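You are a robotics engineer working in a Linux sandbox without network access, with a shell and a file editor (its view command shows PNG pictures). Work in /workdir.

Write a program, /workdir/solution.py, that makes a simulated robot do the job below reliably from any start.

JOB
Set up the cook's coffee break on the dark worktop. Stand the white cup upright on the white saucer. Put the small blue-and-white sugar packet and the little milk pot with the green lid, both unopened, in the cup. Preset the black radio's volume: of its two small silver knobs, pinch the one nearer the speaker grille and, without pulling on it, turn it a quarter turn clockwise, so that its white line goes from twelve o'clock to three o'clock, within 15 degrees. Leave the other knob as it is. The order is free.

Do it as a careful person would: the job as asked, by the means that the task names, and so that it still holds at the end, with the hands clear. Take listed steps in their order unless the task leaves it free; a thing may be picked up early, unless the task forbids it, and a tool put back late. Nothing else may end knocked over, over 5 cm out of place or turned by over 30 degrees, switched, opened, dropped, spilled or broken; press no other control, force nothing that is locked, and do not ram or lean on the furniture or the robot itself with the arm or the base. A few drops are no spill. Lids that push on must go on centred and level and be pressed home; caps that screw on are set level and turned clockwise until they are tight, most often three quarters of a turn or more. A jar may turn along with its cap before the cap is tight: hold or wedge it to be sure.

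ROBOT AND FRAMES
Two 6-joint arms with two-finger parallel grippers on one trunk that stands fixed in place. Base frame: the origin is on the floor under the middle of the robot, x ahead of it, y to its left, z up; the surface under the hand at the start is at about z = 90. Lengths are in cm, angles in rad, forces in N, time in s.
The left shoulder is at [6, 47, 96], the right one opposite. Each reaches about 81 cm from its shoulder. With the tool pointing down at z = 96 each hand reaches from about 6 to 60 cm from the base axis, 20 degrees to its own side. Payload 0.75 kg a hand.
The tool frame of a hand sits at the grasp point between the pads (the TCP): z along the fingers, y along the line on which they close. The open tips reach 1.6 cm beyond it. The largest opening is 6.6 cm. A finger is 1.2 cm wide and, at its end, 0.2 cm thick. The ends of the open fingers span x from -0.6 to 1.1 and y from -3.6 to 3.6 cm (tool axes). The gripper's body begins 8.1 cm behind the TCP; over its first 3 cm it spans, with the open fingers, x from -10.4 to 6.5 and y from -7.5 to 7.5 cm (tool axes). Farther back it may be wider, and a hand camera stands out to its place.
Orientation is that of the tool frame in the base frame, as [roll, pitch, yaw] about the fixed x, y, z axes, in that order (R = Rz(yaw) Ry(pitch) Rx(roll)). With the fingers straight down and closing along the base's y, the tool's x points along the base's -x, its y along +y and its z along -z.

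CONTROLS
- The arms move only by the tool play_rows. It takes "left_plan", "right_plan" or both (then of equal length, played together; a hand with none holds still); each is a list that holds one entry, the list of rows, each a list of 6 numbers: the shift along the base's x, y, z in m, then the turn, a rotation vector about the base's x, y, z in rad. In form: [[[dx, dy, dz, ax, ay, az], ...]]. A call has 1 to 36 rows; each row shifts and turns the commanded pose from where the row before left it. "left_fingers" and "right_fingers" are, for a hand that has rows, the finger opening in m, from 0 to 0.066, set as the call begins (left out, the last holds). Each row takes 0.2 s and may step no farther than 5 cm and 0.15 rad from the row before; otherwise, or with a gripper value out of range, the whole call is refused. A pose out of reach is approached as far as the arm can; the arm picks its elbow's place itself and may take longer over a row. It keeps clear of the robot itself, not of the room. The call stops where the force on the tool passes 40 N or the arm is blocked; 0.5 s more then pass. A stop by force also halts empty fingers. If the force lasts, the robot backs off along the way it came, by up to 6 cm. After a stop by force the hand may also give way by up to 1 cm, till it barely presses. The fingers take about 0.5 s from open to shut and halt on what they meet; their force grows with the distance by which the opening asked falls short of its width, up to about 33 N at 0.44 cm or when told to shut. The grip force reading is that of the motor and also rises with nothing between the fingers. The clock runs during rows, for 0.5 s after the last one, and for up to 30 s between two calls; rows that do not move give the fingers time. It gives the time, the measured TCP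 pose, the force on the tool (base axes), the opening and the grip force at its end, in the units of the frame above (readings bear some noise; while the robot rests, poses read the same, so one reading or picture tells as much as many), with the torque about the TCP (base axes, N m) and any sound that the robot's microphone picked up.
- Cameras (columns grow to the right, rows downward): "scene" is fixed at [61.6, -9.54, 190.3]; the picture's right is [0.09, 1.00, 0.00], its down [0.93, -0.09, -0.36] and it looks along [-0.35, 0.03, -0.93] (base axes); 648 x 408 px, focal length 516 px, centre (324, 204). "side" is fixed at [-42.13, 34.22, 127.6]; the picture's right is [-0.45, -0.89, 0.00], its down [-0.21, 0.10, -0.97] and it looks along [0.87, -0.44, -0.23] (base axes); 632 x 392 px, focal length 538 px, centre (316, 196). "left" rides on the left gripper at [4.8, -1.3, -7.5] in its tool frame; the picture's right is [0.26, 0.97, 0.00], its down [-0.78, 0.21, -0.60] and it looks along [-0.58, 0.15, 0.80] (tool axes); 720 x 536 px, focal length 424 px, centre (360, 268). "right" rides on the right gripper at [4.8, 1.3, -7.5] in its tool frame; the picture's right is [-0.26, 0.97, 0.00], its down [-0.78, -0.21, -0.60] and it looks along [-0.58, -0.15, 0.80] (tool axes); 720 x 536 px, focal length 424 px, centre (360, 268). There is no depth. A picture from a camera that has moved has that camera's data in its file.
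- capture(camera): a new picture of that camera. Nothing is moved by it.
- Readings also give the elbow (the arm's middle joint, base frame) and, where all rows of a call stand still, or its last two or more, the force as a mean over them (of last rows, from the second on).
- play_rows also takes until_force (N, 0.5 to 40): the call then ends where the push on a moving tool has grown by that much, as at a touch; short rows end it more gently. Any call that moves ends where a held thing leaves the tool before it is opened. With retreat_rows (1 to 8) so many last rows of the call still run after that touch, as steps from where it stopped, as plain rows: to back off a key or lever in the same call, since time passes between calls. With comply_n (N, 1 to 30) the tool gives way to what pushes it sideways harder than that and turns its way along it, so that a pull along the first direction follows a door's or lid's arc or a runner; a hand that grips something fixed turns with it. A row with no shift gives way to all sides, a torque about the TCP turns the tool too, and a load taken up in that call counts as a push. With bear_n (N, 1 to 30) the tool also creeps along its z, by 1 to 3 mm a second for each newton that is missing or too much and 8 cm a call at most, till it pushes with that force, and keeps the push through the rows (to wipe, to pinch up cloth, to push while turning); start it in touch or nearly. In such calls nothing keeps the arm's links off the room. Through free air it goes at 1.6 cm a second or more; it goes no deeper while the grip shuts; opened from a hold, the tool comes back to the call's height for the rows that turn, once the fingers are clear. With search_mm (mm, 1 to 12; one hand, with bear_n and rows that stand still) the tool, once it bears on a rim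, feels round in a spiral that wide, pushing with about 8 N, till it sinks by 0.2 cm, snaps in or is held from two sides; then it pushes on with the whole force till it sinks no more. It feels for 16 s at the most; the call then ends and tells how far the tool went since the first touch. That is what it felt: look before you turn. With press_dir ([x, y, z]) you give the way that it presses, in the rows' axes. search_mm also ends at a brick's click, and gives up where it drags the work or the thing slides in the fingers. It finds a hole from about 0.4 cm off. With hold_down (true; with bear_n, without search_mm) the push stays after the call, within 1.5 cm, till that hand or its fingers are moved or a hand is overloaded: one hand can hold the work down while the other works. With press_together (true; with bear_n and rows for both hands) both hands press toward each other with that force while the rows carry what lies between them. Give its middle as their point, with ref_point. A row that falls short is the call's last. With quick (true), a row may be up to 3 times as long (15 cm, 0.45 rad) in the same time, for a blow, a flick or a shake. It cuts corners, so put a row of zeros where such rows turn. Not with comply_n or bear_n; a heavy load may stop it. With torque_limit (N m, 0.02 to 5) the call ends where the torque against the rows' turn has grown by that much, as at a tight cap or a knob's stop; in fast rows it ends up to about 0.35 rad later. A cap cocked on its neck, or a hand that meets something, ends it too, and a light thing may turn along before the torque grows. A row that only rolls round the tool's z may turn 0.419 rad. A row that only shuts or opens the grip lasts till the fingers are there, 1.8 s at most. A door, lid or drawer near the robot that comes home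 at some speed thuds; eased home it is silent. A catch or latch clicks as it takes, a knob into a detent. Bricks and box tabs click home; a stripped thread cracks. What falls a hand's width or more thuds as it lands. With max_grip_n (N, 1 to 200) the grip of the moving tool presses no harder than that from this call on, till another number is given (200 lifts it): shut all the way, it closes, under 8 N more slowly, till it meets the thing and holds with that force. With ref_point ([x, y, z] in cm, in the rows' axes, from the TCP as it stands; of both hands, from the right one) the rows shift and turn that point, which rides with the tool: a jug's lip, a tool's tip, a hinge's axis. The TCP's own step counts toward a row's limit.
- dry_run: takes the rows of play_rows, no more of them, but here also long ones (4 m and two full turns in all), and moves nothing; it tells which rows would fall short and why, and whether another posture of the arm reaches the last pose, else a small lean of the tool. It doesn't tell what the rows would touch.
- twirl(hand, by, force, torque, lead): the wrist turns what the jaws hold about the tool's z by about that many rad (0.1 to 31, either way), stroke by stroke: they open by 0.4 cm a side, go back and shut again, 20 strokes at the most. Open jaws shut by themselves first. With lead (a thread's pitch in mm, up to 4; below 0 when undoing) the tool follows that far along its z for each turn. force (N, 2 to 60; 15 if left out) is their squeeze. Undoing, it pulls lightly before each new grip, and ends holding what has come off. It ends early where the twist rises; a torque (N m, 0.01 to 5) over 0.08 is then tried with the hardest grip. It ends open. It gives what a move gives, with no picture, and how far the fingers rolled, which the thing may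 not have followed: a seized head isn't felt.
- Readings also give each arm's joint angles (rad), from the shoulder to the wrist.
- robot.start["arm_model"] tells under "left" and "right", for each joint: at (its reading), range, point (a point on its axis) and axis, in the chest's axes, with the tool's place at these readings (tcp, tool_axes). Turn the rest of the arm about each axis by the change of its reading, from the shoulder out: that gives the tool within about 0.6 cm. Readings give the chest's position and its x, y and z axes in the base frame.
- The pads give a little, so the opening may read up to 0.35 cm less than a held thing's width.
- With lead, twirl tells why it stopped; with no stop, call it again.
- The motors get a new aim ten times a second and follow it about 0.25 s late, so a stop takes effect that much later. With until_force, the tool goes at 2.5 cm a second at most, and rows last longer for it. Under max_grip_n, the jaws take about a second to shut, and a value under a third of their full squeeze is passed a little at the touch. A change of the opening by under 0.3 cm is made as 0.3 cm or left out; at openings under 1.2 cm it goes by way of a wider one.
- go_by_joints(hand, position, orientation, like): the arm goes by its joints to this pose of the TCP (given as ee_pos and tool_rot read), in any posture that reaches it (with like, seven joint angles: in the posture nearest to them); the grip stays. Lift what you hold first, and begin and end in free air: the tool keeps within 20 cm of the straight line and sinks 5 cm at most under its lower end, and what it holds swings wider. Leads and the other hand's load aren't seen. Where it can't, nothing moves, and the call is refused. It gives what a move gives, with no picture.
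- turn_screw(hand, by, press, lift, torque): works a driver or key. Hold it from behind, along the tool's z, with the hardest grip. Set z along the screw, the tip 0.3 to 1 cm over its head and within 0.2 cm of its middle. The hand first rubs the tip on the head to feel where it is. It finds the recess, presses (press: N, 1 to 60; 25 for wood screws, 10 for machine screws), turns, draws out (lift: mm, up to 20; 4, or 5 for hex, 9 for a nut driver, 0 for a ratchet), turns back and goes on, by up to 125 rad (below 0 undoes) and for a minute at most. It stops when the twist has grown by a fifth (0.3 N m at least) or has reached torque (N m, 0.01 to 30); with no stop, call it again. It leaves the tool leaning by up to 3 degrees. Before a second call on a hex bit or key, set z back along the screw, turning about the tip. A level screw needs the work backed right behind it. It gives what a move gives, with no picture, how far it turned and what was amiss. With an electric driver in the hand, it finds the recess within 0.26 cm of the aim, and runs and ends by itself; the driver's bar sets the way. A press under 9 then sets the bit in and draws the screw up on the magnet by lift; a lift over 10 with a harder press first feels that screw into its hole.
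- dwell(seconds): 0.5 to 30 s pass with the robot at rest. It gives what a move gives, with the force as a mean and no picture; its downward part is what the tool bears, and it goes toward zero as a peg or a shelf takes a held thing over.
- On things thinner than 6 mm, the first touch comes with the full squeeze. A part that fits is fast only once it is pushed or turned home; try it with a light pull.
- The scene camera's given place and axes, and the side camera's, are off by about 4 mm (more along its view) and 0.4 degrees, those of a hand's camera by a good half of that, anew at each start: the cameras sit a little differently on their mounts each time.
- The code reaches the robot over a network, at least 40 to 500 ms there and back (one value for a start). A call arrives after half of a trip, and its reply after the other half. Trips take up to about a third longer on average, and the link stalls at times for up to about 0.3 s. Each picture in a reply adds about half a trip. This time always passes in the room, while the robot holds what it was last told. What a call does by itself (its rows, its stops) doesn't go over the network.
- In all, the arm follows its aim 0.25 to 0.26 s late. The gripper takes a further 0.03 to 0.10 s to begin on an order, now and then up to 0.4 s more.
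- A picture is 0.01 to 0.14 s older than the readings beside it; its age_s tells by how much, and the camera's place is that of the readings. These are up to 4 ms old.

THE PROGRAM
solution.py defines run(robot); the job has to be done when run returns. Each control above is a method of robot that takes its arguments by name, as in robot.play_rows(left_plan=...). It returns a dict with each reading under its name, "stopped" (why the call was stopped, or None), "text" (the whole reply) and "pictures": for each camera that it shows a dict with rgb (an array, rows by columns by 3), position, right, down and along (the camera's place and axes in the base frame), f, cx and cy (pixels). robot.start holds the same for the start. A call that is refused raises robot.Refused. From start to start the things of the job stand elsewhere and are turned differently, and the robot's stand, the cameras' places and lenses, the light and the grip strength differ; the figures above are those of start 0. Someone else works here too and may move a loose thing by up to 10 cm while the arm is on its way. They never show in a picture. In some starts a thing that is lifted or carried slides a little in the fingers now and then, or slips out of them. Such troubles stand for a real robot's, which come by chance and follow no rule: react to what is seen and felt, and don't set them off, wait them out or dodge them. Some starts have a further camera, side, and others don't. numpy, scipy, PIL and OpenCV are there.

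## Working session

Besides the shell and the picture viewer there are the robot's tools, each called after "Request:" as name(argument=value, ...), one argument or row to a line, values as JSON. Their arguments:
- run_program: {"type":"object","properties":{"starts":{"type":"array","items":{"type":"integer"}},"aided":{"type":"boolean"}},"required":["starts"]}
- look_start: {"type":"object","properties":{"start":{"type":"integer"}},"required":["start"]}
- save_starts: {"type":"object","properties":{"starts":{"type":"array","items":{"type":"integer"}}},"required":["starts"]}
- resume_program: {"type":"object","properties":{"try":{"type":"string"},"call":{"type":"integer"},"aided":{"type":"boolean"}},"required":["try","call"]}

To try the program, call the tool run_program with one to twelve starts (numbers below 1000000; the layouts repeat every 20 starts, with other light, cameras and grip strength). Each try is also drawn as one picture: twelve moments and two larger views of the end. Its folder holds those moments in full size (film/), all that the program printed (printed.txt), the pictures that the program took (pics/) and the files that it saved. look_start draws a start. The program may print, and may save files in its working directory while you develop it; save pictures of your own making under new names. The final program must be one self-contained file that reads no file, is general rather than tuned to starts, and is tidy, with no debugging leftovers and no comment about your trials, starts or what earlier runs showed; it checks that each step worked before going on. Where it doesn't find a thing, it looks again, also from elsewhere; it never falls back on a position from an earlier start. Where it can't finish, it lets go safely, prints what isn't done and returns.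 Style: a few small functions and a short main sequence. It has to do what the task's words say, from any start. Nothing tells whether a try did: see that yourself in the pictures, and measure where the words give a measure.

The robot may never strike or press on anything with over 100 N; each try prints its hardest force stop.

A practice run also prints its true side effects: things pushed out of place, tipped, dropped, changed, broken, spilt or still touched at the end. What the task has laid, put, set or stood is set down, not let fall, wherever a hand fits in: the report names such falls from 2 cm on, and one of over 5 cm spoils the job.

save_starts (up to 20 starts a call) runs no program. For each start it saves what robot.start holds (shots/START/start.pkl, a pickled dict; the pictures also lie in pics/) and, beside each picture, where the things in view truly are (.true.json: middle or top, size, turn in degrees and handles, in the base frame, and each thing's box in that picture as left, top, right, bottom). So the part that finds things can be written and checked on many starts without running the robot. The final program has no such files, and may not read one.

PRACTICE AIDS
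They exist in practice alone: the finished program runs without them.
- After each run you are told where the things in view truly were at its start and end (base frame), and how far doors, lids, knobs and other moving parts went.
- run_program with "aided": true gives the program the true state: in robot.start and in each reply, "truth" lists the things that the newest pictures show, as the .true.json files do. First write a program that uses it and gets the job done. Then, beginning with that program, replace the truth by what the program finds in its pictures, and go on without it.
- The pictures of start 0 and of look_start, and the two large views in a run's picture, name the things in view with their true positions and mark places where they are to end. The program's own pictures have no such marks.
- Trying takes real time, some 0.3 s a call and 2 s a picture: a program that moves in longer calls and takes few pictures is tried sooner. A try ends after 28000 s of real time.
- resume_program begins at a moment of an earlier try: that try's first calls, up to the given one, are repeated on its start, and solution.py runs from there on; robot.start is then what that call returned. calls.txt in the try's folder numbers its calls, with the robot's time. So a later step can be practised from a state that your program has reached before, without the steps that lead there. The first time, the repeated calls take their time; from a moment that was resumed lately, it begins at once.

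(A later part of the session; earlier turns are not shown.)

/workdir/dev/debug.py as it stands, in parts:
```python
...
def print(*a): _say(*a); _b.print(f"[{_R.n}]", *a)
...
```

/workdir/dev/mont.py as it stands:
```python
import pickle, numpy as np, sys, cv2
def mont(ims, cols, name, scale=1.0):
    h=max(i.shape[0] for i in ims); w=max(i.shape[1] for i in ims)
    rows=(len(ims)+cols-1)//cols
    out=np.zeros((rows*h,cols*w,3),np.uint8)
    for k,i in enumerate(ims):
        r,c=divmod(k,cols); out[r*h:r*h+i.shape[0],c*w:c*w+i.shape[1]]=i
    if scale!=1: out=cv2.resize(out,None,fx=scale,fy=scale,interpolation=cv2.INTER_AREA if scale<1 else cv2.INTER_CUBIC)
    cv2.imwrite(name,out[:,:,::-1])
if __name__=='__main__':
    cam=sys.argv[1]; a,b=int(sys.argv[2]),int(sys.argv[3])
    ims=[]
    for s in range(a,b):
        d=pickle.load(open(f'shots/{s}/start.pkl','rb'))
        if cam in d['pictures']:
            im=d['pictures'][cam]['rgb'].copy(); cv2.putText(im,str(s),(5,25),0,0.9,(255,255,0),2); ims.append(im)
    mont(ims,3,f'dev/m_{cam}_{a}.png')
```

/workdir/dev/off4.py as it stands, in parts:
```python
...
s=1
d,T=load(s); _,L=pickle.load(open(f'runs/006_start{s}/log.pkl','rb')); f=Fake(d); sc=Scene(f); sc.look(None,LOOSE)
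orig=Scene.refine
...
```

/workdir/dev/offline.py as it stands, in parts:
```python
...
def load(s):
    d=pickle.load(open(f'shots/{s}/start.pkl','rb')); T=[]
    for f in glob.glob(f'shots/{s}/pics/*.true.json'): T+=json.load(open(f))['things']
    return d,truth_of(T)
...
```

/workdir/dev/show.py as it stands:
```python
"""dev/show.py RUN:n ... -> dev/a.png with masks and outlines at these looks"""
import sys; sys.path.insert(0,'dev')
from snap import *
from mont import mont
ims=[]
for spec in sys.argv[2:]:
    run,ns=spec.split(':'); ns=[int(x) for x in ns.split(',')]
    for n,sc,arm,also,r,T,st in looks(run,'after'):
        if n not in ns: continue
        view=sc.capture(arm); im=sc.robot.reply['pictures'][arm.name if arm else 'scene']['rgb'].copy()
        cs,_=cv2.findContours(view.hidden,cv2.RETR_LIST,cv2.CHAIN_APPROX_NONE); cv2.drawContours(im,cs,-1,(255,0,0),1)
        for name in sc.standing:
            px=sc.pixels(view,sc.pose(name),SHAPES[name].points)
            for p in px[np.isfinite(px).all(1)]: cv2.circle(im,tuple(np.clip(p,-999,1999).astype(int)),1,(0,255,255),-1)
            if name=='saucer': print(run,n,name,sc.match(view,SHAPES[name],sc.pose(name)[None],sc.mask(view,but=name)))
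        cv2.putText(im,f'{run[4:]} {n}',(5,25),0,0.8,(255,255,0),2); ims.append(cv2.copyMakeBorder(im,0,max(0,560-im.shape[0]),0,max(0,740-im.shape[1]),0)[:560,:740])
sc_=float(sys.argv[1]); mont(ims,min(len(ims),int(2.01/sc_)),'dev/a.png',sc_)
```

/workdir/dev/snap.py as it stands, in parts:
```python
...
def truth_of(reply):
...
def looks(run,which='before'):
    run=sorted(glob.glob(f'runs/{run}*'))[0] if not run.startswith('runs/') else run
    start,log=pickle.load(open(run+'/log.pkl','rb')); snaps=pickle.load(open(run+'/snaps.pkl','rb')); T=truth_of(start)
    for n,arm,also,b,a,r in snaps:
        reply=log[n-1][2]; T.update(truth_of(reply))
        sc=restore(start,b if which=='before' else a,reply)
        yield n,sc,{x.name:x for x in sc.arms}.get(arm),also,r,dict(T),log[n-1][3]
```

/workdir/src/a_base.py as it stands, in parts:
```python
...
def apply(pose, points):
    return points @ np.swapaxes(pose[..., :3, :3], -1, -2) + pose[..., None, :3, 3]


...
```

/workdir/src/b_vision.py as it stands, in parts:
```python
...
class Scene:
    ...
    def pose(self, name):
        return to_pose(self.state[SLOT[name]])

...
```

Request:
run_program(
  starts=[19,29,26,28,30,31,33,34,35,36],
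  aided=true,
)

```text
start 19: the program ran to its end; ended at 364 s after 121 calls; force stops 0; side effects: none; picture: runs/013_start19/film.png
truly, at the start (base frame, cm): coffee cup middle [44.8, 5.2, 93.3], turned 7.0 degrees; saucer by the waffle iron middle [32.5, -27.8, 90.9], turned 47.0 degrees; sugar cube pack middle [36.0, -9.4, 90.6], turned -103.0 degrees; milk portion middle [47.8, -6.5, 90.8], turned 98.0 degrees; radio volume knob middle [54.1, -10.2, 95.6], turned to 0.0 degrees (shut 0.0, open 270.0); radio tuning knob middle [54.1, -14.9, 95.6], turned to 0.0 degrees (shut 0.0, open 270.0); radio middle [59.2, -5.0, 99.6], turned -90.0 degrees
truly, at the end (base frame, cm): coffee cup middle [34.2, -27.4, 94.1], turned 8.0 degrees; saucer by the waffle iron middle [32.5, -27.8, 90.9], turned 47.0 degrees; sugar cube pack middle [32.5, -27.8, 92.0], turned -35.0 degrees; milk portion middle [32.7, -27.3, 93.4], turned -30.0 degrees; radio volume knob middle [54.1, -10.2, 95.6], turned to 90.5 degrees (shut 0.0, open 270.0); kettle switch middle [57.9, -46.0, 93.8], turned to 0.0 degrees (shut 0.0, open 14.0); far cupboard right drawer middle [46.0, -44.1, 76.4], slid to 0.0 (shut 0.0, open 39.0); kettle lid middle [68.9, -47.4, 111.5], turned to -0.0 degrees (shut 0.0, open 82.0); kettle middle [67.2, -49.6, 101.4], turned -125.0 degrees
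truly, parts that move: radio volume knob turns from 0 (shut) to 270 (open) degrees: 0 at the start, 0 to 90.5 on the way, 90.5 at the end; radio tuning knob turns from 0 (shut) to 270 (open) degrees: 0 at the start, 0 to 0 on the way, 0 at the end; far cupboard right drawer slides from 0 (shut) to 390 (open) mm: 0 at the start, 0 to 0 on the way, 0 at the end; kettle lid turns from 0 (shut) to 82 (open) degrees: -0 at the start, -0 to -0 on the way, -0 at the end; kettle switch turns from 0 (shut) to 14 (open) degrees: 0 at the start, 0 to 0 on the way, 0 at the end; far cupboard left drawer slides from 0 (shut) to 390 (open) mm: 0 at the start, 0 to 0 on the way, 0 at the end
[121] Done: the sugar packet in the cup
[121] Done: the milk pot in the cup
[121] Done: the cup on the saucer
[121] Done: the volume knob at three o'clock

start 29: the program ran to its end; ended at 274 s after 120 calls; force stops 0; side effects: none; picture: runs/013_start29/film.png
truly, at the start (base frame, cm): coffee cup middle [50.0, -1.9, 93.3], turned 179.0 degrees; saucer by the waffle iron middle [38.4, -35.5, 90.9], turned -175.0 degrees; sugar cube pack middle [49.2, -14.8, 90.6], turned 23.0 degrees; milk portion middle [38.0, -14.2, 90.8], turned 104.0 degrees; radio volume knob middle [59.1, -15.2, 95.6], turned to 0.0 degrees (shut 0.0, open 270.0); radio tuning knob middle [59.1, -19.9, 95.6], turned to 0.0 degrees (shut 0.0, open 270.0); radio middle [64.2, -10.0, 99.6], turned -90.0 degrees
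truly, at the end (base frame, cm): coffee cup middle [37.2, -35.1, 94.1], turned -175.0 degrees; saucer by the waffle iron middle [38.4, -35.5, 90.9], turned -175.0 degrees; sugar cube pack middle [38.5, -34.8, 92.0], turned -121.0 degrees; milk portion middle [38.8, -35.3, 93.4], turned 42.0 degrees; radio volume knob middle [59.1, -15.2, 95.6], turned to 89.9 degrees (shut 0.0, open 270.0); kettle switch middle [62.9, -51.0, 93.8], turned to 0.0 degrees (shut 0.0, open 14.0); far cupboard right drawer middle [51.0, -49.1, 76.4], slid to 0.0 (shut 0.0, open 39.0)
truly, parts that move: radio volume knob turns from 0 (shut) to 270 (open) degrees: 0 at the start, 0 to 89.9 on the way, 89.9 at the end; radio tuning knob turns from 0 (shut) to 270 (open) degrees: 0 at the start, 0 to 0 on the way, 0 at the end; kettle switch turns from 0 (shut) to 14 (open) degrees: 0 at the start, 0 to 0 on the way, 0 at the end; far cupboard right drawer slides from 0 (shut) to 390 (open) mm: 0 at the start, 0 to 0 on the way, 0 at the end; far cupboard left drawer slides from 0 (shut) to 390 (open) mm: 0 at the start, 0 to 0 on the way, 0 at the end; kettle lid turns from 0 (shut) to 82 (open) degrees: -0 at the start, -0 to -0 on the way, -0 at the end
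[120] Done: the sugar packet in the cup
[120] Done: the milk pot in the cup
[120] Done: the cup on the saucer
[120] Done: the volume knob at three o'clock

start 26: the program ran to its end; ended at 248 s after 106 calls; force stops 0; side effects: none; picture: runs/013_start26/film.png
truly, at the start (base frame, cm): coffee cup middle [39.0, 28.9, 93.3], turned 154.0 degrees; saucer by the waffle iron middle [36.0, -6.9, 90.9], turned -81.0 degrees; sugar cube pack middle [37.9, 18.6, 90.6], turned 174.0 degrees; milk portion middle [52.0, 19.5, 90.8], turned 72.0 degrees; radio volume knob middle [59.1, 14.8, 95.6], turned to 0.0 degrees (shut 0.0, open 270.0); radio middle [64.2, 20.0, 99.6], turned -90.0 degrees; radio tuning knob middle [59.1, 10.1, 95.6], turned to 0.0 degrees (shut 0.0, open 270.0)
truly, at the end (base frame, cm): coffee cup middle [35.0, -6.3, 94.1], turned 155.0 degrees; saucer by the waffle iron middle [36.0, -6.9, 90.9], turned -81.0 degrees; sugar cube pack middle [36.1, -7.0, 92.0], turned 158.0 degrees; milk portion middle [37.1, -6.9, 93.4], turned -128.0 degrees; radio volume knob middle [59.3, 14.6, 95.6], turned to 90.3 degrees (shut 0.0, open 270.0)
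truly, parts that move: radio volume knob turns from 0 (shut) to 270 (open) degrees: 0 at the start, 0 to 91 on the way, 90.3 at the end; radio tuning knob turns from 0 (shut) to 270 (open) degrees: 0 at the start, 0 to 0 on the way, 0 at the end; far cupboard left drawer slides from 0 (shut) to 390 (open) mm: 0 at the start, 0 to 0 on the way, 0 at the end; kettle switch turns from 0 (shut) to 14 (open) degrees: 0 at the start, 0 to 0 on the way, 0 at the end; far cupboard right drawer slides from 0 (shut) to 390 (open) mm: 0 at the start, 0 to 0 on the way, 0 at the end; kettle lid turns from 0 (shut) to 82 (open) degrees: -0 at the start, -0 to -0 on the way, -0 at the end
[106] Done: the sugar packet in the cup
[106] Done: the milk pot in the cup
[106] Done: the cup on the saucer
[106] Done: the volume knob at three o'clock

start 28: the program ran to its end; ended at 376 s after 158 calls; force stops 0; side effects: waffle saucer was pushed out of place; picture: runs/013_start28/film.png
truly, at the start (base frame, cm): coffee cup middle [37.9, -1.5, 93.3], turned 171.0 degrees; saucer by the waffle iron middle [39.0, -35.5, 90.9], turned 56.0 degrees; sugar cube pack middle [46.0, -12.1, 90.6], turned 179.0 degrees; milk portion middle [40.6, -14.6, 90.8], turned 109.0 degrees; radio volume knob middle [54.1, -15.2, 95.6], turned to 0.0 degrees (shut 0.0, open 270.0); radio tuning knob middle [54.1, -19.9, 95.6], turned to 0.0 degrees (shut 0.0, open 270.0); radio middle [59.2, -10.0, 99.6], turned -90.0 degrees; radio cord middle [61.3, -27.4, 91.3]; kettle switch middle [57.9, -51.0, 93.8], turned to 0.0 degrees (shut 0.0, open 14.0)
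truly, at the end (base frame, cm): coffee cup middle [35.4, -43.9, 94.1], turned 154.0 degrees; saucer by the waffle iron middle [37.2, -44.4, 90.9], turned 52.0 degrees; sugar cube pack middle [36.8, -44.4, 92.0], turned 17.0 degrees; milk portion middle [37.0, -44.7, 93.4], turned 84.0 degrees; radio volume knob middle [54.1, -15.2, 95.6], turned to 90.5 degrees (shut 0.0, open 270.0); kettle switch middle [57.9, -51.0, 93.8], turned to 0.0 degrees (shut 0.0, open 14.0); far cupboard right drawer middle [46.0, -49.1, 76.4], slid to 0.0 (shut 0.0, open 39.0); radio tuning knob middle [54.1, -19.9, 95.6], turned to 0.0 degrees (shut 0.0, open 270.0); kettle lid middle [68.9, -52.4, 111.5], turned to -0.0 degrees (shut 0.0, open 82.0); kettle middle [67.2, -54.6, 101.4], turned -125.0 degrees
truly, parts that move: radio volume knob turns from 0 (shut) to 270 (open) degrees: 0 at the start, 0 to 90.5 on the way, 90.5 at the end; radio tuning knob turns from 0 (shut) to 270 (open) degrees: 0 at the start, 0 to 0 on the way, 0 at the end; kettle switch turns from 0 (shut) to 14 (open) degrees: 0 at the start, 0 to 0 on the way, 0 at the end; far cupboard right drawer slides from 0 (shut) to 390 (open) mm: 0 at the start, 0 to 0 on the way, 0 at the end; kettle lid turns from 0 (shut) to 82 (open) degrees: -0 at the start, -0 to -0 on the way, -0 at the end; far cupboard left drawer slides from 0 (shut) to 390 (open) mm: 0 at the start, 0 to 0 on the way, 0 at the end
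[22] Looking again, since the sugar is not where it was
[92] Looking again, since the saucer is not where it was
[158] Done: the sugar packet in the cup
[158] Done: the milk pot in the cup
[158] Done: the cup on the saucer
[158] Done: the volume knob at three o'clock

start 30: the program ran to its end; ended at 252 s after 104 calls; force stops 0; side effects: none; picture: runs/013_start30/film.png
truly, at the start (base frame, cm): coffee cup middle [30.2, 23.7, 93.3], turned -175.0 degrees; saucer by the waffle iron middle [34.2, -6.7, 90.9], turned -58.0 degrees; sugar cube pack middle [31.2, 10.5, 90.6], turned -145.0 degrees; milk portion middle [47.1, 24.2, 90.8], turned 71.0 degrees; radio volume knob middle [54.1, 9.8, 95.6], turned to 0.0 degrees (shut 0.0, open 270.0); radio middle [59.2, 15.0, 99.6], turned -90.0 degrees; radio tuning knob middle [54.1, 5.1, 95.6], turned to 0.0 degrees (shut 0.0, open 270.0); kettle switch middle [57.9, -26.0, 93.8], turned to 0.0 degrees (shut 0.0, open 14.0); kettle lid middle [68.9, -27.3, 111.5], turned to -0.0 degrees (shut 0.0, open 82.0)
truly, at the end (base frame, cm): coffee cup middle [32.9, -7.1, 94.1], turned -169.0 degrees; saucer by the waffle iron middle [34.2, -6.7, 90.9], turned -58.0 degrees; sugar cube pack middle [34.3, -6.5, 92.0], turned -48.0 degrees; milk portion middle [34.4, -6.5, 93.4], turned -165.0 degrees; radio volume knob middle [54.0, 9.8, 95.6], turned to 90.0 degrees (shut 0.0, open 270.0); kettle switch middle [57.9, -26.0, 93.8], turned to 0.0 degrees (shut 0.0, open 14.0)
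truly, parts that move: radio volume knob turns from 0 (shut) to 270 (open) degrees: 0 at the start, 0 to 91.4 on the way, 90 at the end; radio tuning knob turns from 0 (shut) to 270 (open) degrees: 0 at the start, 0 to 0 on the way, 0 at the end; kettle switch turns from 0 (shut) to 14 (open) degrees: 0 at the start, 0 to 0 on the way, 0 at the end; kettle lid turns from 0 (shut) to 82 (open) degrees: -0 at the start, -0 to -0 on the way, -0 at the end; far cupboard left drawer slides from 0 (shut) to 390 (open) mm: 0 at the start, 0 to 0 on the way, 0 at the end; far cupboard right drawer slides from 0 (shut) to 390 (open) mm: 0 at the start, 0 to 0 on the way, 0 at the end
[104] Done: the sugar packet in the cup
[104] Done: the milk pot in the cup
[104] Done: the cup on the saucer
[104] Done: the volume knob at three o'clock

start 31: the program ran to its end; ended at 238 s after 103 calls; force stops 0; side effects: none; picture: runs/013_start31/film.png
truly, at the start (base frame, cm): coffee cup middle [40.1, 1.5, 93.3], turned 63.0 degrees; saucer by the waffle iron middle [34.0, -30.2, 90.9], turned 46.0 degrees; sugar cube pack middle [40.5, -9.3, 90.6], turned -139.0 degrees; milk portion middle [50.1, -8.0, 90.8], turned 32.0 degrees; radio volume knob middle [54.1, -10.2, 95.6], turned to 0.0 degrees (shut 0.0, open 270.0); radio tuning knob middle [54.1, -14.9, 95.6], turned to 0.0 degrees (shut 0.0, open 270.0); radio middle [59.2, -5.0, 99.6], turned -90.0 degrees; radio cord middle [61.3, -22.4, 91.3]; kettle switch middle [57.9, -46.0, 93.8], turned to 0.0 degrees (shut 0.0, open 14.0)
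truly, at the end (base frame, cm): coffee cup middle [35.1, -29.0, 94.1], turned 57.0 degrees; saucer by the waffle iron middle [34.0, -30.2, 90.9], turned 46.0 degrees; sugar cube pack middle [34.2, -30.4, 92.0], turned -126.0 degrees; milk portion middle [34.4, -29.9, 93.4], turned -100.0 degrees; radio volume knob middle [54.1, -10.2, 95.6], turned to 90.1 degrees (shut 0.0, open 270.0); kettle switch middle [57.9, -46.0, 93.8], turned to 0.0 degrees (shut 0.0, open 14.0); far cupboard right drawer middle [46.0, -44.1, 76.4], slid to 0.0 (shut 0.0, open 39.0); kettle lid middle [68.9, -47.4, 111.5], turned to -0.0 degrees (shut 0.0, open 82.0); kettle middle [67.2, -49.6, 101.4], turned -125.0 degrees
truly, parts that move: radio volume knob turns from 0 (shut) to 270 (open) degrees: 0 at the start, 0 to 91.5 on the way, 90.1 at the end; radio tuning knob turns from 0 (shut) to 270 (open) degrees: 0 at the start, 0 to 0 on the way, 0 at the end; kettle switch turns from 0 (shut) to 14 (open) degrees: 0 at the start, 0 to 0 on the way, 0 at the end; far cupboard right drawer slides from 0 (shut) to 390 (open) mm: 0 at the start, 0 to 0 on the way, 0 at the end; kettle lid turns from 0 (shut) to 82 (open) degrees: -0 at the start, -0 to -0 on the way, -0 at the end; far cupboard left drawer slides from 0 (shut) to 390 (open) mm: 0 at the start, 0 to 0 on the way, 0 at the end
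[103] Done: the sugar packet in the cup
[103] Done: the milk pot in the cup
[103] Done: the cup on the saucer
[103] Done: the volume knob at three o'clock

start 33: the program ran to its end; ended at 248 s after 107 calls; force stops 0; side effects: none; picture: runs/013_start33/film.png
truly, at the start (base frame, cm): coffee cup middle [41.0, 25.7, 93.3], turned -6.0 degrees; saucer by the waffle iron middle [35.8, -14.1, 90.9], turned 119.0 degrees; sugar cube pack middle [30.7, 12.7, 90.6], turned 23.0 degrees; milk portion middle [39.8, 10.9, 90.8], turned -129.0 degrees; radio volume knob middle [54.1, 9.8, 95.6], turned to 0.0 degrees (shut 0.0, open 270.0); radio middle [59.2, 15.0, 99.6], turned -90.0 degrees; radio tuning knob middle [54.1, 5.1, 95.6], turned to 0.0 degrees (shut 0.0, open 270.0); kettle switch middle [57.9, -26.0, 93.8], turned to 0.0 degrees (shut 0.0, open 14.0); kettle lid middle [68.9, -27.3, 111.5], turned to -0.0 degrees (shut 0.0, open 82.0); kettle middle [67.2, -29.6, 101.4], turned -125.0 degrees
truly, at the end (base frame, cm): coffee cup middle [37.2, -14.7, 94.1], turned -27.0 degrees; saucer by the waffle iron middle [35.8, -14.1, 90.9], turned 119.0 degrees; sugar cube pack middle [35.6, -13.6, 92.0], turned -48.0 degrees; milk portion middle [35.6, -13.5, 93.4], turned -126.0 degrees; radio volume knob middle [54.2, 9.7, 95.6], turned to 90.5 degrees (shut 0.0, open 270.0); kettle switch middle [57.9, -26.0, 93.8], turned to 0.0 degrees (shut 0.0, open 14.0); far cupboard left drawer middle [46.0, 34.5, 76.4], slid to 0.0 (shut 0.0, open 39.0)
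truly, parts that move: radio volume knob turns from 0 (shut) to 270 (open) degrees: 0 at the start, 0 to 90.5 on the way, 90.5 at the end; radio tuning knob turns from 0 (shut) to 270 (open) degrees: 0 at the start, 0 to 0 on the way, 0 at the end; kettle switch turns from 0 (shut) to 14 (open) degrees: 0 at the start, 0 to 0 on the way, 0 at the end; kettle lid turns from 0 (shut) to 82 (open) degrees: -0 at the start, -0 to -0 on the way, -0 at the end; far cupboard left drawer slides from 0 (shut) to 390 (open) mm: 0 at the start, 0 to 0 on the way, 0 at the end; far cupboard right drawer slides from 0 (shut) to 390 (open) mm: 0 at the start, 0 to 0 on the way, 0 at the end
[107] Done: the sugar packet in the cup
[107] Done: the milk pot in the cup
[107] Done: the cup on the saucer
[107] Done: the volume knob at three o'clock

start 34: the program ran to its end; ended at 802 s after 320 calls; force stops 4, the hardest at 40 N; side effects: coffee cup1 tipped; coffee cup was let fall 5 cm into its place; picture: runs/013_start34/film.png
truly, at the start (base frame, cm): coffee cup middle [40.3, 12.8, 93.3], turned -3.0 degrees; saucer by the waffle iron middle [41.9, -21.2, 90.9], turned 139.0 degrees; sugar cube pack middle [32.8, 3.9, 90.6], turned -127.0 degrees; milk portion middle [49.9, 9.2, 90.8], turned 98.0 degrees; radio volume knob middle [54.1, -0.2, 95.6], turned to 0.0 degrees (shut 0.0, open 270.0); radio tuning knob middle [54.1, -4.9, 95.6], turned to 0.0 degrees (shut 0.0, open 270.0); radio middle [59.2, 5.0, 99.6], turned -90.0 degrees; far cupboard left drawer middle [46.0, 24.5, 76.4], slid to 0.0 (shut 0.0, open 39.0); radio cord middle [61.3, -12.4, 91.3]
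truly, at the end (base frame, cm): coffee cup middle [44.4, 17.5, 92.6], turned -36.0 degrees; saucer by the waffle iron middle [41.9, -21.2, 90.9], turned 139.0 degrees; sugar cube pack middle [42.4, 17.1, 92.2], turned -37.0 degrees; milk portion middle [48.0, 23.2, 90.8], turned 133.0 degrees; radio volume knob middle [54.0, -0.2, 95.6], turned to 90.3 degrees (shut 0.0, open 270.0); kettle switch middle [57.9, -36.0, 93.8], turned to 0.0 degrees (shut 0.0, open 14.0); far cupboard right drawer middle [46.0, -34.1, 76.4], slid to 0.0 (shut 0.0, open 39.0); kettle lid middle [68.9, -37.3, 111.5], turned to -0.0 degrees (shut 0.0, open 82.0)
truly, parts that move: radio volume knob turns from 0 (shut) to 270 (open) degrees: 0 at the start, 0 to 90.3 on the way, 90.3 at the end; radio tuning knob turns from 0 (shut) to 270 (open) degrees: 0 at the start, 0 to 0 on the way, 0 at the end; far cupboard left drawer slides from 0 (shut) to 390 (open) mm: 0 at the start, 0 to 0 on the way, 0 at the end; kettle switch turns from 0 (shut) to 14 (open) degrees: 0 at the start, 0 to 0 on the way, 0 at the end; far cupboard right drawer slides from 0 (shut) to 390 (open) mm: 0 at the start, 0 to 0 on the way, 0 at the end; kettle lid turns from 0 (shut) to 82 (open) degrees: -0 at the start, -0 to -0 on the way, -0 at the end; coffee drawers top drawer slides from 0 (shut) to 390 (open) mm: 0 at the start, 0 to 0 on the way, 0 at the end
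[65] STOPPED stopped in row 4 (right hand): the force on the tool passed its limit at 40 N (the readings are from after the stop); the commanded pose is now the measured one in ['play', 'follow', 'carry', 'move_cup', 'stand_on_saucer']
[72] Looking again, since the right arm stopped: stopped in row 4 (right hand): the force on the tool passed its limit at 40 N (the readings are from after the stop); the commanded pose is now the measured one
[96] STOPPED stopped in row 4 (right hand): the force on the tool passed its limit at 40 N (the readings are from after the stop); the commanded pose is now the measured one in ['play', 'follow', 'carry', 'move_cup', 'stand_on_saucer']
[98] STOPPED stopped in row 3 (right hand): the force on the tool passed its limit at 40 N (the readings are from after the stop); the commanded pose is now the measured one in ['play', 'follow', 'carry', 'move_cup', 'stand_on_saucer']
[98] Looking again, since the right arm stopped: stopped in row 3 (right hand): the force on the tool passed its limit at 40 N (the readings are from after the stop); the commanded pose is now the measured one
[99] STOPPED stopped in row 6 (right hand): the force on the tool passed its limit at 40 N (the readings are from after the stop); the commanded pose is now the measured one in ['play', 'follow', 'glide', 'let_go', 'attempt']
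[99] While setting down, the right arm stopped: stopped in row 6 (right hand): the force on the tool passed its limit at 40 N (the readings are from after the stop); the commanded pose is now the measured one
[145] Looking again, since not found: cup
[188] Looking again, since not found: cup
[231] Looking again, since not found: cup
[320] Done: the sugar packet in the cup
[320] Done: the milk pot in the cup
[320] Not done: the cup on the saucer
[320] Done: the volume knob at three o'clock

start 35: the program ran to its end; ended at 258 s after 117 calls; force stops 0; side effects: none; picture: runs/013_start35/film.png
truly, at the start (base frame, cm): coffee cup middle [38.7, 5.1, 93.3], turned 131.0 degrees; saucer by the waffle iron middle [39.8, -25.6, 90.9], turned 58.0 degrees; sugar cube pack middle [33.1, -6.2, 90.6], turned 34.0 degrees; milk portion middle [46.1, -8.8, 90.8], turned -142.0 degrees; radio volume knob middle [54.1, -10.2, 95.6], turned to 0.0 degrees (shut 0.0, open 270.0); radio tuning knob middle [54.1, -14.9, 95.6], turned to 0.0 degrees (shut 0.0, open 270.0); radio middle [59.2, -5.0, 99.6], turned -90.0 degrees; radio cord middle [61.3, -22.4, 91.3]; far cupboard left drawer middle [46.0, 14.5, 76.4], slid to 0.0 (shut 0.0, open 39.0)
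truly, at the end (base frame, cm): coffee cup middle [39.5, -24.0, 94.1], turned 109.0 degrees; saucer by the waffle iron middle [39.8, -25.6, 90.9], turned 58.0 degrees; sugar cube pack middle [40.3, -25.2, 92.0], turned 39.0 degrees; milk portion middle [40.8, -25.4, 93.4], turned 58.0 degrees; radio volume knob middle [54.1, -10.2, 95.6], turned to 90.6 degrees (shut 0.0, open 270.0); kettle switch middle [57.9, -46.0, 93.8], turned to 0.0 degrees (shut 0.0, open 14.0); far cupboard right drawer middle [46.0, -44.1, 76.4], slid to 0.0 (shut 0.0, open 39.0); kettle lid middle [68.9, -47.3, 111.5], turned to -0.0 degrees (shut 0.0, open 82.0)
truly, parts that move: radio volume knob turns from 0 (shut) to 270 (open) degrees: 0 at the start, 0 to 90.6 on the way, 90.6 at the end; radio tuning knob turns from 0 (shut) to 270 (open) degrees: 0 at the start, 0 to 0 on the way, 0 at the end; far cupboard left drawer slides from 0 (shut) to 390 (open) mm: 0 at the start, 0 to 0 on the way, 0 at the end; kettle switch turns from 0 (shut) to 14 (open) degrees: 0 at the start, 0 to 0 on the way, 0 at the end; far cupboard right drawer slides from 0 (shut) to 390 (open) mm: 0 at the start, 0 to 0 on the way, 0 at the end; kettle lid turns from 0 (shut) to 82 (open) degrees: -0 at the start, -0 to -0 on the way, -0 at the end
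[117] Done: the sugar packet in the cup
[117] Done: the milk pot in the cup
[117] Done: the cup on the saucer
[117] Done: the volume knob at three o'clock

start 36: the program ran to its end; ended at 232 s after 101 calls; force stops 0; side effects: none; picture: runs/013_start36/film.png
truly, at the start (base frame, cm): coffee cup middle [41.3, 1.2, 93.3], turned 57.0 degrees; saucer by the waffle iron middle [38.2, -33.2, 90.9], turned 81.0 degrees; sugar cube pack middle [30.8, -9.0, 90.6], turned -16.0 degrees; milk portion middle [40.3, -13.3, 90.8], turned -163.0 degrees; radio volume knob middle [54.1, -15.2, 95.6], turned to 0.0 degrees (shut 0.0, open 270.0); radio tuning knob middle [54.1, -19.9, 95.6], turned to 0.0 degrees (shut 0.0, open 270.0); radio middle [59.2, -10.0, 99.6], turned -90.0 degrees; radio cord middle [61.3, -27.4, 91.3]
truly, at the end (base frame, cm): coffee cup middle [39.7, -31.9, 94.1], turned 48.0 degrees; saucer by the waffle iron middle [38.2, -33.2, 90.9], turned 81.0 degrees; sugar cube pack middle [38.9, -33.0, 92.0], turned 32.0 degrees; milk portion middle [39.1, -32.7, 93.4], turned -159.0 degrees; radio volume knob middle [54.1, -15.2, 95.6], turned to 90.1 degrees (shut 0.0, open 270.0); kettle switch middle [57.9, -51.0, 93.8], turned to 0.0 degrees (shut 0.0, open 14.0); far cupboard right drawer middle [46.0, -49.1, 76.4], slid to 0.0 (shut 0.0, open 39.0); radio tuning knob middle [54.1, -19.9, 95.6], turned to 0.0 degrees (shut 0.0, open 270.0); kettle lid middle [68.9, -52.4, 111.5], turned to -0.0 degrees (shut 0.0, open 82.0)
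truly, parts that move: radio volume knob turns from 0 (shut) to 270 (open) degrees: 0 at the start, 0 to 90.1 on the way, 90.1 at the end; radio tuning knob turns from 0 (shut) to 270 (open) degrees: 0 at the start, 0 to 0 on the way, 0 at the end; kettle switch turns from 0 (shut) to 14 (open) degrees: 0 at the start, 0 to 0 on the way, 0 at the end; far cupboard right drawer slides from 0 (shut) to 390 (open) mm: 0 at the start, 0 to 0 on the way, 0 at the end; kettle lid turns from 0 (shut) to 82 (open) degrees: -0 at the start, -0 to -0 on the way, -0 at the end; far cupboard left drawer slides from 0 (shut) to 390 (open) mm: 0 at the start, 0 to 0 on the way, 0 at the end
[101] Done: the sugar packet in the cup
[101] Done: the milk pot in the cup
[101] Done: the cup on the saucer
[101] Done: the volume knob at three o'clock
```

```bash
cd /workdir; sed -i 's/sc.look(None,LOOSE)/sc.look(None,("saucer","cup","milk","sugar"))/' dev/offline.py
cat > dev/calls.py <<'E'
import pickle,sys,glob,numpy as np
np.set_printoptions(precision=1,suppress=True,linewidth=200)
run=sorted(glob.glob(f'runs/{sys.argv[1]}*'))[0]; start,log=pickle.load(open(run+'/log.pkl','rb')); a,b=int(sys.argv[2]),int(sys.argv[3]); want=sys.argv[4:] 
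for i,(n,kw,r,st) in enumerate(log,1):
    if not a<=i<=b: continue
    t=' '.join(f"{x['name'][:6]}{x['centre']}{x['yaw']:.0f}/{x['tilt']}" for x in r.get('truth',[]) if any(w in x['name'] for w in want))
    if n=='capture': print(i,'cap',kw['camera'],t); continue
    h='left' if 'left_plan' in kw else 'right'
    print(i,h[0],'/'.join(s for s in st[1:4] if s!='follow')[:26],len(kw[h+'_plan'][0]),np.array(r[h+'_ee_pos']),'F',np.array(r[h+'_contact_force']),'q',np.degrees(r[h+'_joint angles'])[[1,3,5]].round(),'w',r[h+'_grip_width'],'STOP' if r['stopped'] else '')
E
python dev/calls.py 013_start34 58 74 "coffee cup"; python dev/calls.py 013_start34 90 102 "coffee cup"; echo; python dev/calls.py 013_start28 79 94 saucer "coffee cup"
```

```text
58 cap right coffee[40.2, 12.9, 93.3]-5/0
59 r grip/take/move_cup 3 [ 33.7   9.8 101.3] F [ -9.3 -17.1  -3.6] q [35. 54. 57.] w 2.99 
60 r glide/take 10 [34.3 11.5 98.3] F [ -9.5 -20.8  -2.2] q [40. 51. 55.] w 2.99 
61 cap right coffee[40.2, 12.9, 93.3]-5/0
62 r glide/settle 10 [35.1 13.3 95.1] F [-13.1 -26.   -3.2] q [46. 46. 54.] w 2.99 
63 r grip/take/move_cup 3 [35.1 13.4 95.3] F [-1.3 -5.5  4.3] q [46. 45. 54.] w 0.79 
64 r glide/carry 12 [35.4 13.3 97.7] F [-14.7 -28.1 -10.3] q [47. 39. 60.] w 0.79 
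65 r carry/move_cup 35 [35.3 12.7 97.8] F [-14.8 -29.   -9.3] q [45. 43. 59.] w 0.79 STOP
66 r glide/carry 6 [35.1 13.  99.2] F [  0.3  -1.2 -11.2] q [45. 40. 60.] w 0.79 
67 r carry/move_cup 11 [35.2 13.3 99.9] F [-14.4 -31.1  -9.2] q [45. 39. 60.] w 0.79 
68 r glide/set_down 10 [35.2 13.6 97. ] F [2.9 8.3 5.5] q [46. 42. 57.] w 0.79 
69 r glide/set_down 16 [35.2 13.5 95.3] F [10.3 20.3 12.7] q [46. 46. 53.] w 0.76 
70 r grip/release/set_down 3 [35.1 13.5 95.2] F [-0.6 -2.2  2.4] q [46. 46. 53.] w 2.16 
71 r glide/release 11 [ 33.7   9.6 101. ] F [12.1 24.1  2.4] q [33. 57. 54.] w 2.16 
72 r grip/release/set_down 3 [ 33.7   9.5 100.9] F [ 7.  17.  -0.8] q [33. 58. 54.] w 6.59 
73 r travel/park 29 [ 25.9 -48.1 113.2] F [10.2  1.1  8. ] q [-28. 102. 107.] w 6.59 
74 cap scene coffee[40.2, 12.9, 93.3]-8/0
90 r grip/take/move_cup 3 [ 33.3  10.  101.3] F [ -8.4 -21.4  -4.9] q [34. 55. 56.] w 2.99 
91 r glide/take 10 [34.4 11.7 98.3] F [ -9.3 -20.8  -2.7] q [40. 52. 54.] w 2.99 
92 cap right coffee[40.2, 12.9, 93.3]-8/0
93 r glide/settle 10 [35.3 13.7 95.2] F [-13.1 -28.8  -4.5] q [47. 44. 55.] w 2.99 
94 r grip/take/move_cup 3 [35.3 13.7 95.3] F [-12.4 -28.7  -1.1] q [47. 43. 55.] w 0.79 
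95 r glide/carry 12 [35.3 13.6 98. ] F [-15.1 -31.6  -9.7] q [48. 36. 62.] w 0.79 
96 r carry/move_cup 35 [35.4 13.1 97.5] F [-14.  -30.2  -8.3] q [46. 40. 59.] w 0.79 STOP
97 r glide/carry 7 [35.5 13.4 99.6] F [ 4.1  9.1 -6.5] q [47. 36. 62.] w 0.79 
98 r carry/move_cup 11 [35.5 13.2 99.1] F [1.3 2.2 0.2] q [46. 39. 60.] w 0.79 STOP
99 r glide/let_go 16 [35.4 13.4 99.8] F [ 5.1 12.2  3.5] q [45. 40. 59.] w 0.79 STOP
100 r grip/release/let_go 3 [35.5 13.3 99.8] F [ 0.1 -0.8 -2.1] q [45. 40. 59.] w 1.8 
101 r glide/release 12 [ 33.9   9.6 107.8] F [12.1 23.5  5. ] q [32. 48. 61.] w 1.8 
102 r grip/release/let_go 3 [ 33.9   9.4 107.8] F [ 7.8 18.3  2.8] q [32. 48. 61.] w 6.55 

79 r glide/take 10 [39.2 -6.4 99.5] F [-0.3 -0.5  5.1] q [29. 62. 82.] w 3.01 
80 cap right coffee[37.8, -1.4, 93.3]169/0 saucer[39.0, -35.5, 90.9]56/0
81 r glide/settle 10 [39.4 -5.7 96. ] F [1.6 0.6 6.4] q [31. 65. 77.] w 3.01 
82 r grip/take/move_cup 3 [39.3 -5.5 96. ] F [ 0.1 -0.5  6.2] q [31. 65. 77.] w 0.53 
83 r glide/carry 12 [39.1 -5.5 98.5] F [-3.5 -3.3 -9.2] q [31. 60. 82.] w 0.53 
84 r carry/move_cup 34 [ 39.  -39.   99.2] F [13.7  3.6 -1.6] q [ -4. 108.  74.] w 0.31 
85 cap right coffee[38.4, -34.7, 94.8]152/4 saucer[37.2, -44.1, 90.9]52/0
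86 r glide/carry 5 [ 38.9 -39.1  99.1] F [-1.6  0.   2. ] q [ -4. 108.  74.] w 0.31 
87 r carry/move_cup 34 [39.1 -5.7 99. ] F [-13.6 -16.9  -7.7] q [30. 60. 82.] w 0.31 
88 r glide/set_down 8 [39.7 -5.6 97.6] F [ 7.7  6.7 14. ] q [30. 63. 78.] w 0.31 
89 r glide/set_down 16 [39.7 -5.6 97.5] F [ 5.5 -0.5 25.8] q [29. 65. 76.] w 0.31 
90 r grip/release/set_down 3 [39.2 -5.4 95.3] F [-1.2 -2.   5. ] q [31. 66. 75.] w 1.74 
91 r glide/release 11 [ 38.9  -6.6 101.6] F [ 5.   6.6 -3.4] q [29. 58. 86.] w 1.71 
92 r grip/release/set_down 3 [ 38.9  -6.6 101.7] F [ 5.7  8.7 -2.3] q [29. 58. 86.] w 6.57 
93 r travel/park 22 [ 25.6 -46.8 113. ] F [9.5 2.  5.4] q [-29. 104. 105.] w 6.57 
94 cap scene coffee[38.9, -1.3, 93.3]147/0 saucer[37.2, -44.4, 90.9]52/0
```

```bash
cd /workdir; cat > dev/cupgrip.py <<'E'
import sys; sys.path.insert(0,'dev')
from snap import *
import re
for run in [r for p in sys.argv[1:] for r in sorted(glob.glob(f'runs/{p}*'))]:
    start,log=pickle.load(open(run+'/log.pkl','rb')); det=open(run+'/detail.txt').read()
    Fmax=max((norm(r[h+'_contact_force']),i,round(np.degrees(r[h+'_joint angles'][3]))) for i,(n,kw,r,st) in enumerate(log,1) if n=='play_rows' for h in ('left','right') if h+'_plan' in kw)
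    out=[]
    for m in re.finditer(r"\[(\d+) \d+s\] take move_cup: \('(\w+)', 'cup', (\d+)\)",det):
        n,h,tilt=int(m[1]),m[2],m[3]; w=[log[n-1][2][h+'_grip_width']]; cup=''
        for k in range(n,min(n+6,len(log))):
            if log[k][0]=='play_rows' and 'carry' in log[k][3]: w.append(log[k][2][h+'_grip_width'])
            if log[k][0]=='capture' and not cup:
                T=truth_of(log[k][2]); cup=f"z{T['cup'][2]:.1f} t{T['cup'][4]:.0f}" if 'cup' in T else ''
        out.append(f"{h[0]} tilt{tilt} w{w} {cup} q{np.degrees(log[n-1][2][h+'_joint angles'][3]):.0f}")
    print(run[5:],f'Fmax {Fmax[0]:.0f}@{Fmax[1]} q{Fmax[2]}',' | '.join(out))
E
python dev/cupgrip.py 011 012 013
```

```text
011_start0 Fmax 33@63 q44 l tilt36 w[0.81, 0.81, 0.81] z93.1 t3 q122
011_start1 Fmax 33@119 q51 r tilt27 w[0.32, 0.32, 0.32] z93.1 t1 q59
011_start5 Fmax 30@100 q40 l tilt10 w[0.32, 0.32, 0.32] z92.6 t1 q57 | r tilt36 w[0.5, 0.5, 0.5, 0.5] z92.5 t4 q50
012_start12 Fmax 31@33 q47 r tilt27 w[0.4, 0.4, 0.4] z92.6 t4 q60
012_start19 Fmax 34@26 q48 l tilt10 w[0.3, 0.3, 0.3] z92.9 t1 q68 | r tilt10 w[0.3, 0.3, 0.3] z92.8 t1 q68
012_start2 Fmax 27@7 q61 r tilt10 w[0.34, 0.34, 0.34] z93.1 t2 q79
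012_start4 Fmax 31@67 q53 l tilt27 w[0.7, 0.7, 0.7] z93.4 t3 q116
012_start7 Fmax 35@33 q43 r tilt10 w[0.31, 0.31, 0.31] z92.7 t1 q59
012_start9 Fmax 31@68 q38 r tilt27 w[0.73, 0.72, 0.72] z92.9 t3 q57 | r tilt10 w[0.32, 0.32, 0.32] z93.3 t1 q68
013_start19 Fmax 33@26 q47 l tilt10 w[0.33, 0.33, 0.33] z92.5 t1 q62 | r tilt10 w[0.3, 0.3, 0.3] z93.1 t1 q64
013_start26 Fmax 31@70 q45 l tilt16 w[0.31, 0.31, 0.31] z92.5 t2 q112
013_start28 Fmax 28@99 q44 r tilt10 w[0.53, 0.53, 0.31, 0.31, 0.31] z91.0 t4 q65 | r tilt10 w[0.34, 0.34, 0.34, 0.34] z92.6 t2 q63
013_start29 Fmax 31@32 q37 r tilt27 w[0.73, 0.73, 0.73] z92.7 t2 q57 | r tilt10 w[0.31, 0.31, 0.31] z93.2 t1 q67
013_start30 Fmax 28@64 q54 l tilt16 w[0.32, 0.32, 0.32] z93.2 t2 q124
013_start31 Fmax 30@73 q47 r tilt10 w[0.31, 0.31, 0.31] z92.9 t0 q60
013_start33 Fmax 30@67 q45 l tilt36 w[0.51, 0.51, 0.51, 0.51] z93.2 t5 q128
013_start34 Fmax 36@95 q36 r tilt36 w[0.79, 0.79, 0.79, 0.79, 0.79]  q45 | r tilt36 w[0.79, 0.79, 0.79, 0.79, 0.79]  q43
013_start35 Fmax 29@33 q50 r tilt27 w[0.7, 0.7, 0.7] z93.2 t1 q60
013_start36 Fmax 30@9 q46 r tilt10 w[0.3, 0.3, 0.3] z92.2 t3 q59
```

```bash
cd /workdir; python dev/calls.py 013_start28 76 85 milk sugar | grep cap; sed -n '/^\[77 /,/^\[85 /p' runs/013_start28/detail.txt | cut -c1-140; python dev/show.py 0.66 013_start28:77,80,85 013_start36:55,57,58,59,60,61,62,63 | head -3
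```

```text
77 cap right sugar [39.5, -1.3, 91.2]50/0 milk p[39.8, -0.9, 92.6]121/0
80 cap right sugar [39.5, -1.3, 91.2]50/0 milk p[39.8, -0.9, 92.6]121/0
85 cap right sugar [39.7, -35.1, 92.7]21/4 milk p[39.9, -35.2, 94.2]88/4
[77 183s] look watch: right cup[ 39.4  -1.8 534.6] rad[ 55.  -10.1  -0.4]
[78 184s] grip take: right 3.0 -> 3.01
[79 187s] glide take: right off [-0.05 -0.14  0.05] at [39.3 -6.2 99.5]
[80 187s] look watch: right cup[ 39.4  -1.8 534.3]
[81 190s] glide settle: right off [ 0.11 -0.02  0.03] at [39.4 -5.6 96. ]
[82 191s] grip take: right 0.0 -> 0.53
[82 191s] take move_cup: ('right', 'cup', 10)
[83 194s] glide carry: right off [-0.2  -0.02 -0.56] at [39.3 -5.5 99.1]
[85 202s] look watch: right saucer:GONE
013_start28 77 saucer (array([0.]), array([0.]))
013_start28 80 saucer (array([0.]), array([0.]))
013_start28 85 saucer (array([0.]), array([0.17]))
```

View /workdir/dev/a.png

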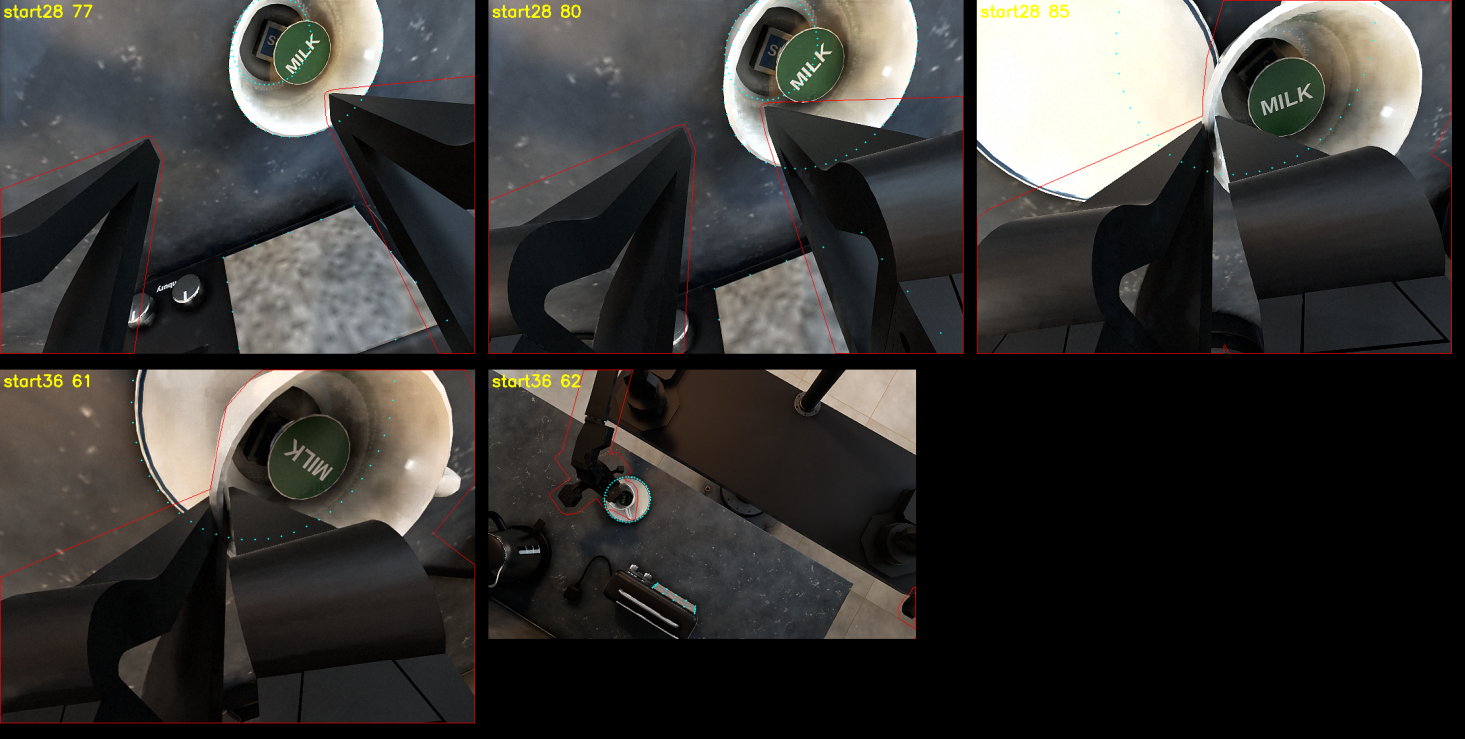

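```bash
cd /workdir; cat > dev/held.py <<'E'
import sys; sys.path.insert(0,'dev')
from snap import *
F=[]
for run in [r for p in sys.argv[1:] for r in sorted(glob.glob(f'runs/{p}*'))]:
    out=[]; start,log=pickle.load(open(run+'/log.pkl','rb'))
    for n,sc,arm,also,r,T,st in looks(run,'after'):
        if arm and len(arm.load)==16:
            name='sugar' if 'sugar' not in sc.in_cup else 'milk'
            t=[x for x in log[n-1][2].get('truth',[]) if name in x['name']]; c=truth_of(log[n-1][2]).get('cup',T['cup'])
            if t:
                p=np.array(t[0]['centre'])+np.r_[sc.pose('cup')[:2,3]-c[:2],0]
                out.append(f"{name[0]}{apply(inv(arm.pose),p[None])[0][2]-apply(np.eye(4),arm.load).mean(0)[2]:.1f}/{t[0]['tilt']}")
    print(run[5:],' '.join(out))
    for i,(n,kw,r,st) in enumerate(log,1):
        for h in ('left','right'):
            if h+'_plan' in kw and 'set_down' not in st: F.append((np.degrees(r[h+'_joint angles'][3]),norm(r[h+'_contact_force']),np.degrees(r[h+'_joint angles'][1])))
F=np.array(F)
for a in range(30,100,5):
    k=(F[:,0]>=a)&(F[:,0]<a+5)
    if k.any(): print(a,k.sum(),np.percentile(F[k,1],[50,90,100]).round())
E
python dev/held.py 012 013
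```

```text
012_start12 s0.4/25 s0.3/25 m0.2/17 m0.2/17
012_start19 s0.3/15 s0.3/13 m0.1/14 m0.3/14
012_start2 s0.4/30 s0.3/31 m0.2/8 m0.3/7
012_start4 s0.3/8 s0.3/8 m0.2/23 m0.2/23
012_start7 s0.4/17 s0.4/16 m-0.0/16 m0.0/16
012_start9 s0.1/24 s0.1/25 m0.2/0 m0.3/0
013_start19 s0.4/14 s0.3/13 m0.3/23 m0.4/23
013_start26 s0.3/0 s0.4/0 m0.2/8 m0.2/8
013_start28 s0.6/31 s0.6/31 m0.1/16 m0.2/16
013_start29 s0.3/24 s0.4/25 m0.2/0 m0.2/0
013_start30 s0.4/8 s0.3/8 m-0.0/7 m0.1/7
013_start31 s0.3/14 s0.4/14 m0.1/39 m0.2/39
013_start33 s0.4/8 s0.4/8 m0.4/0 m0.3/0
013_start34 s0.3/8 s0.3/8 m0.1/16 m0.1/15
013_start35 s0.3/25 s0.3/25 m0.2/32 m0.2/32
013_start36 s0.3/17 s0.3/17 m0.1/17 m0.2/16
35 14 [25. 35. 36.]
40 44 [22. 32. 35.]
45 122 [23. 29. 34.]
50 128 [21. 28. 33.]
55 115 [16. 26. 29.]
60 142 [17. 25. 28.]
65 107 [18. 24. 27.]
70 99 [14. 22. 24.]
75 77 [13. 19. 22.]
80 69 [14. 20. 22.]
85 101 [13. 18. 21.]
90 60 [14. 18. 20.]
95 62 [13. 17. 20.]
```

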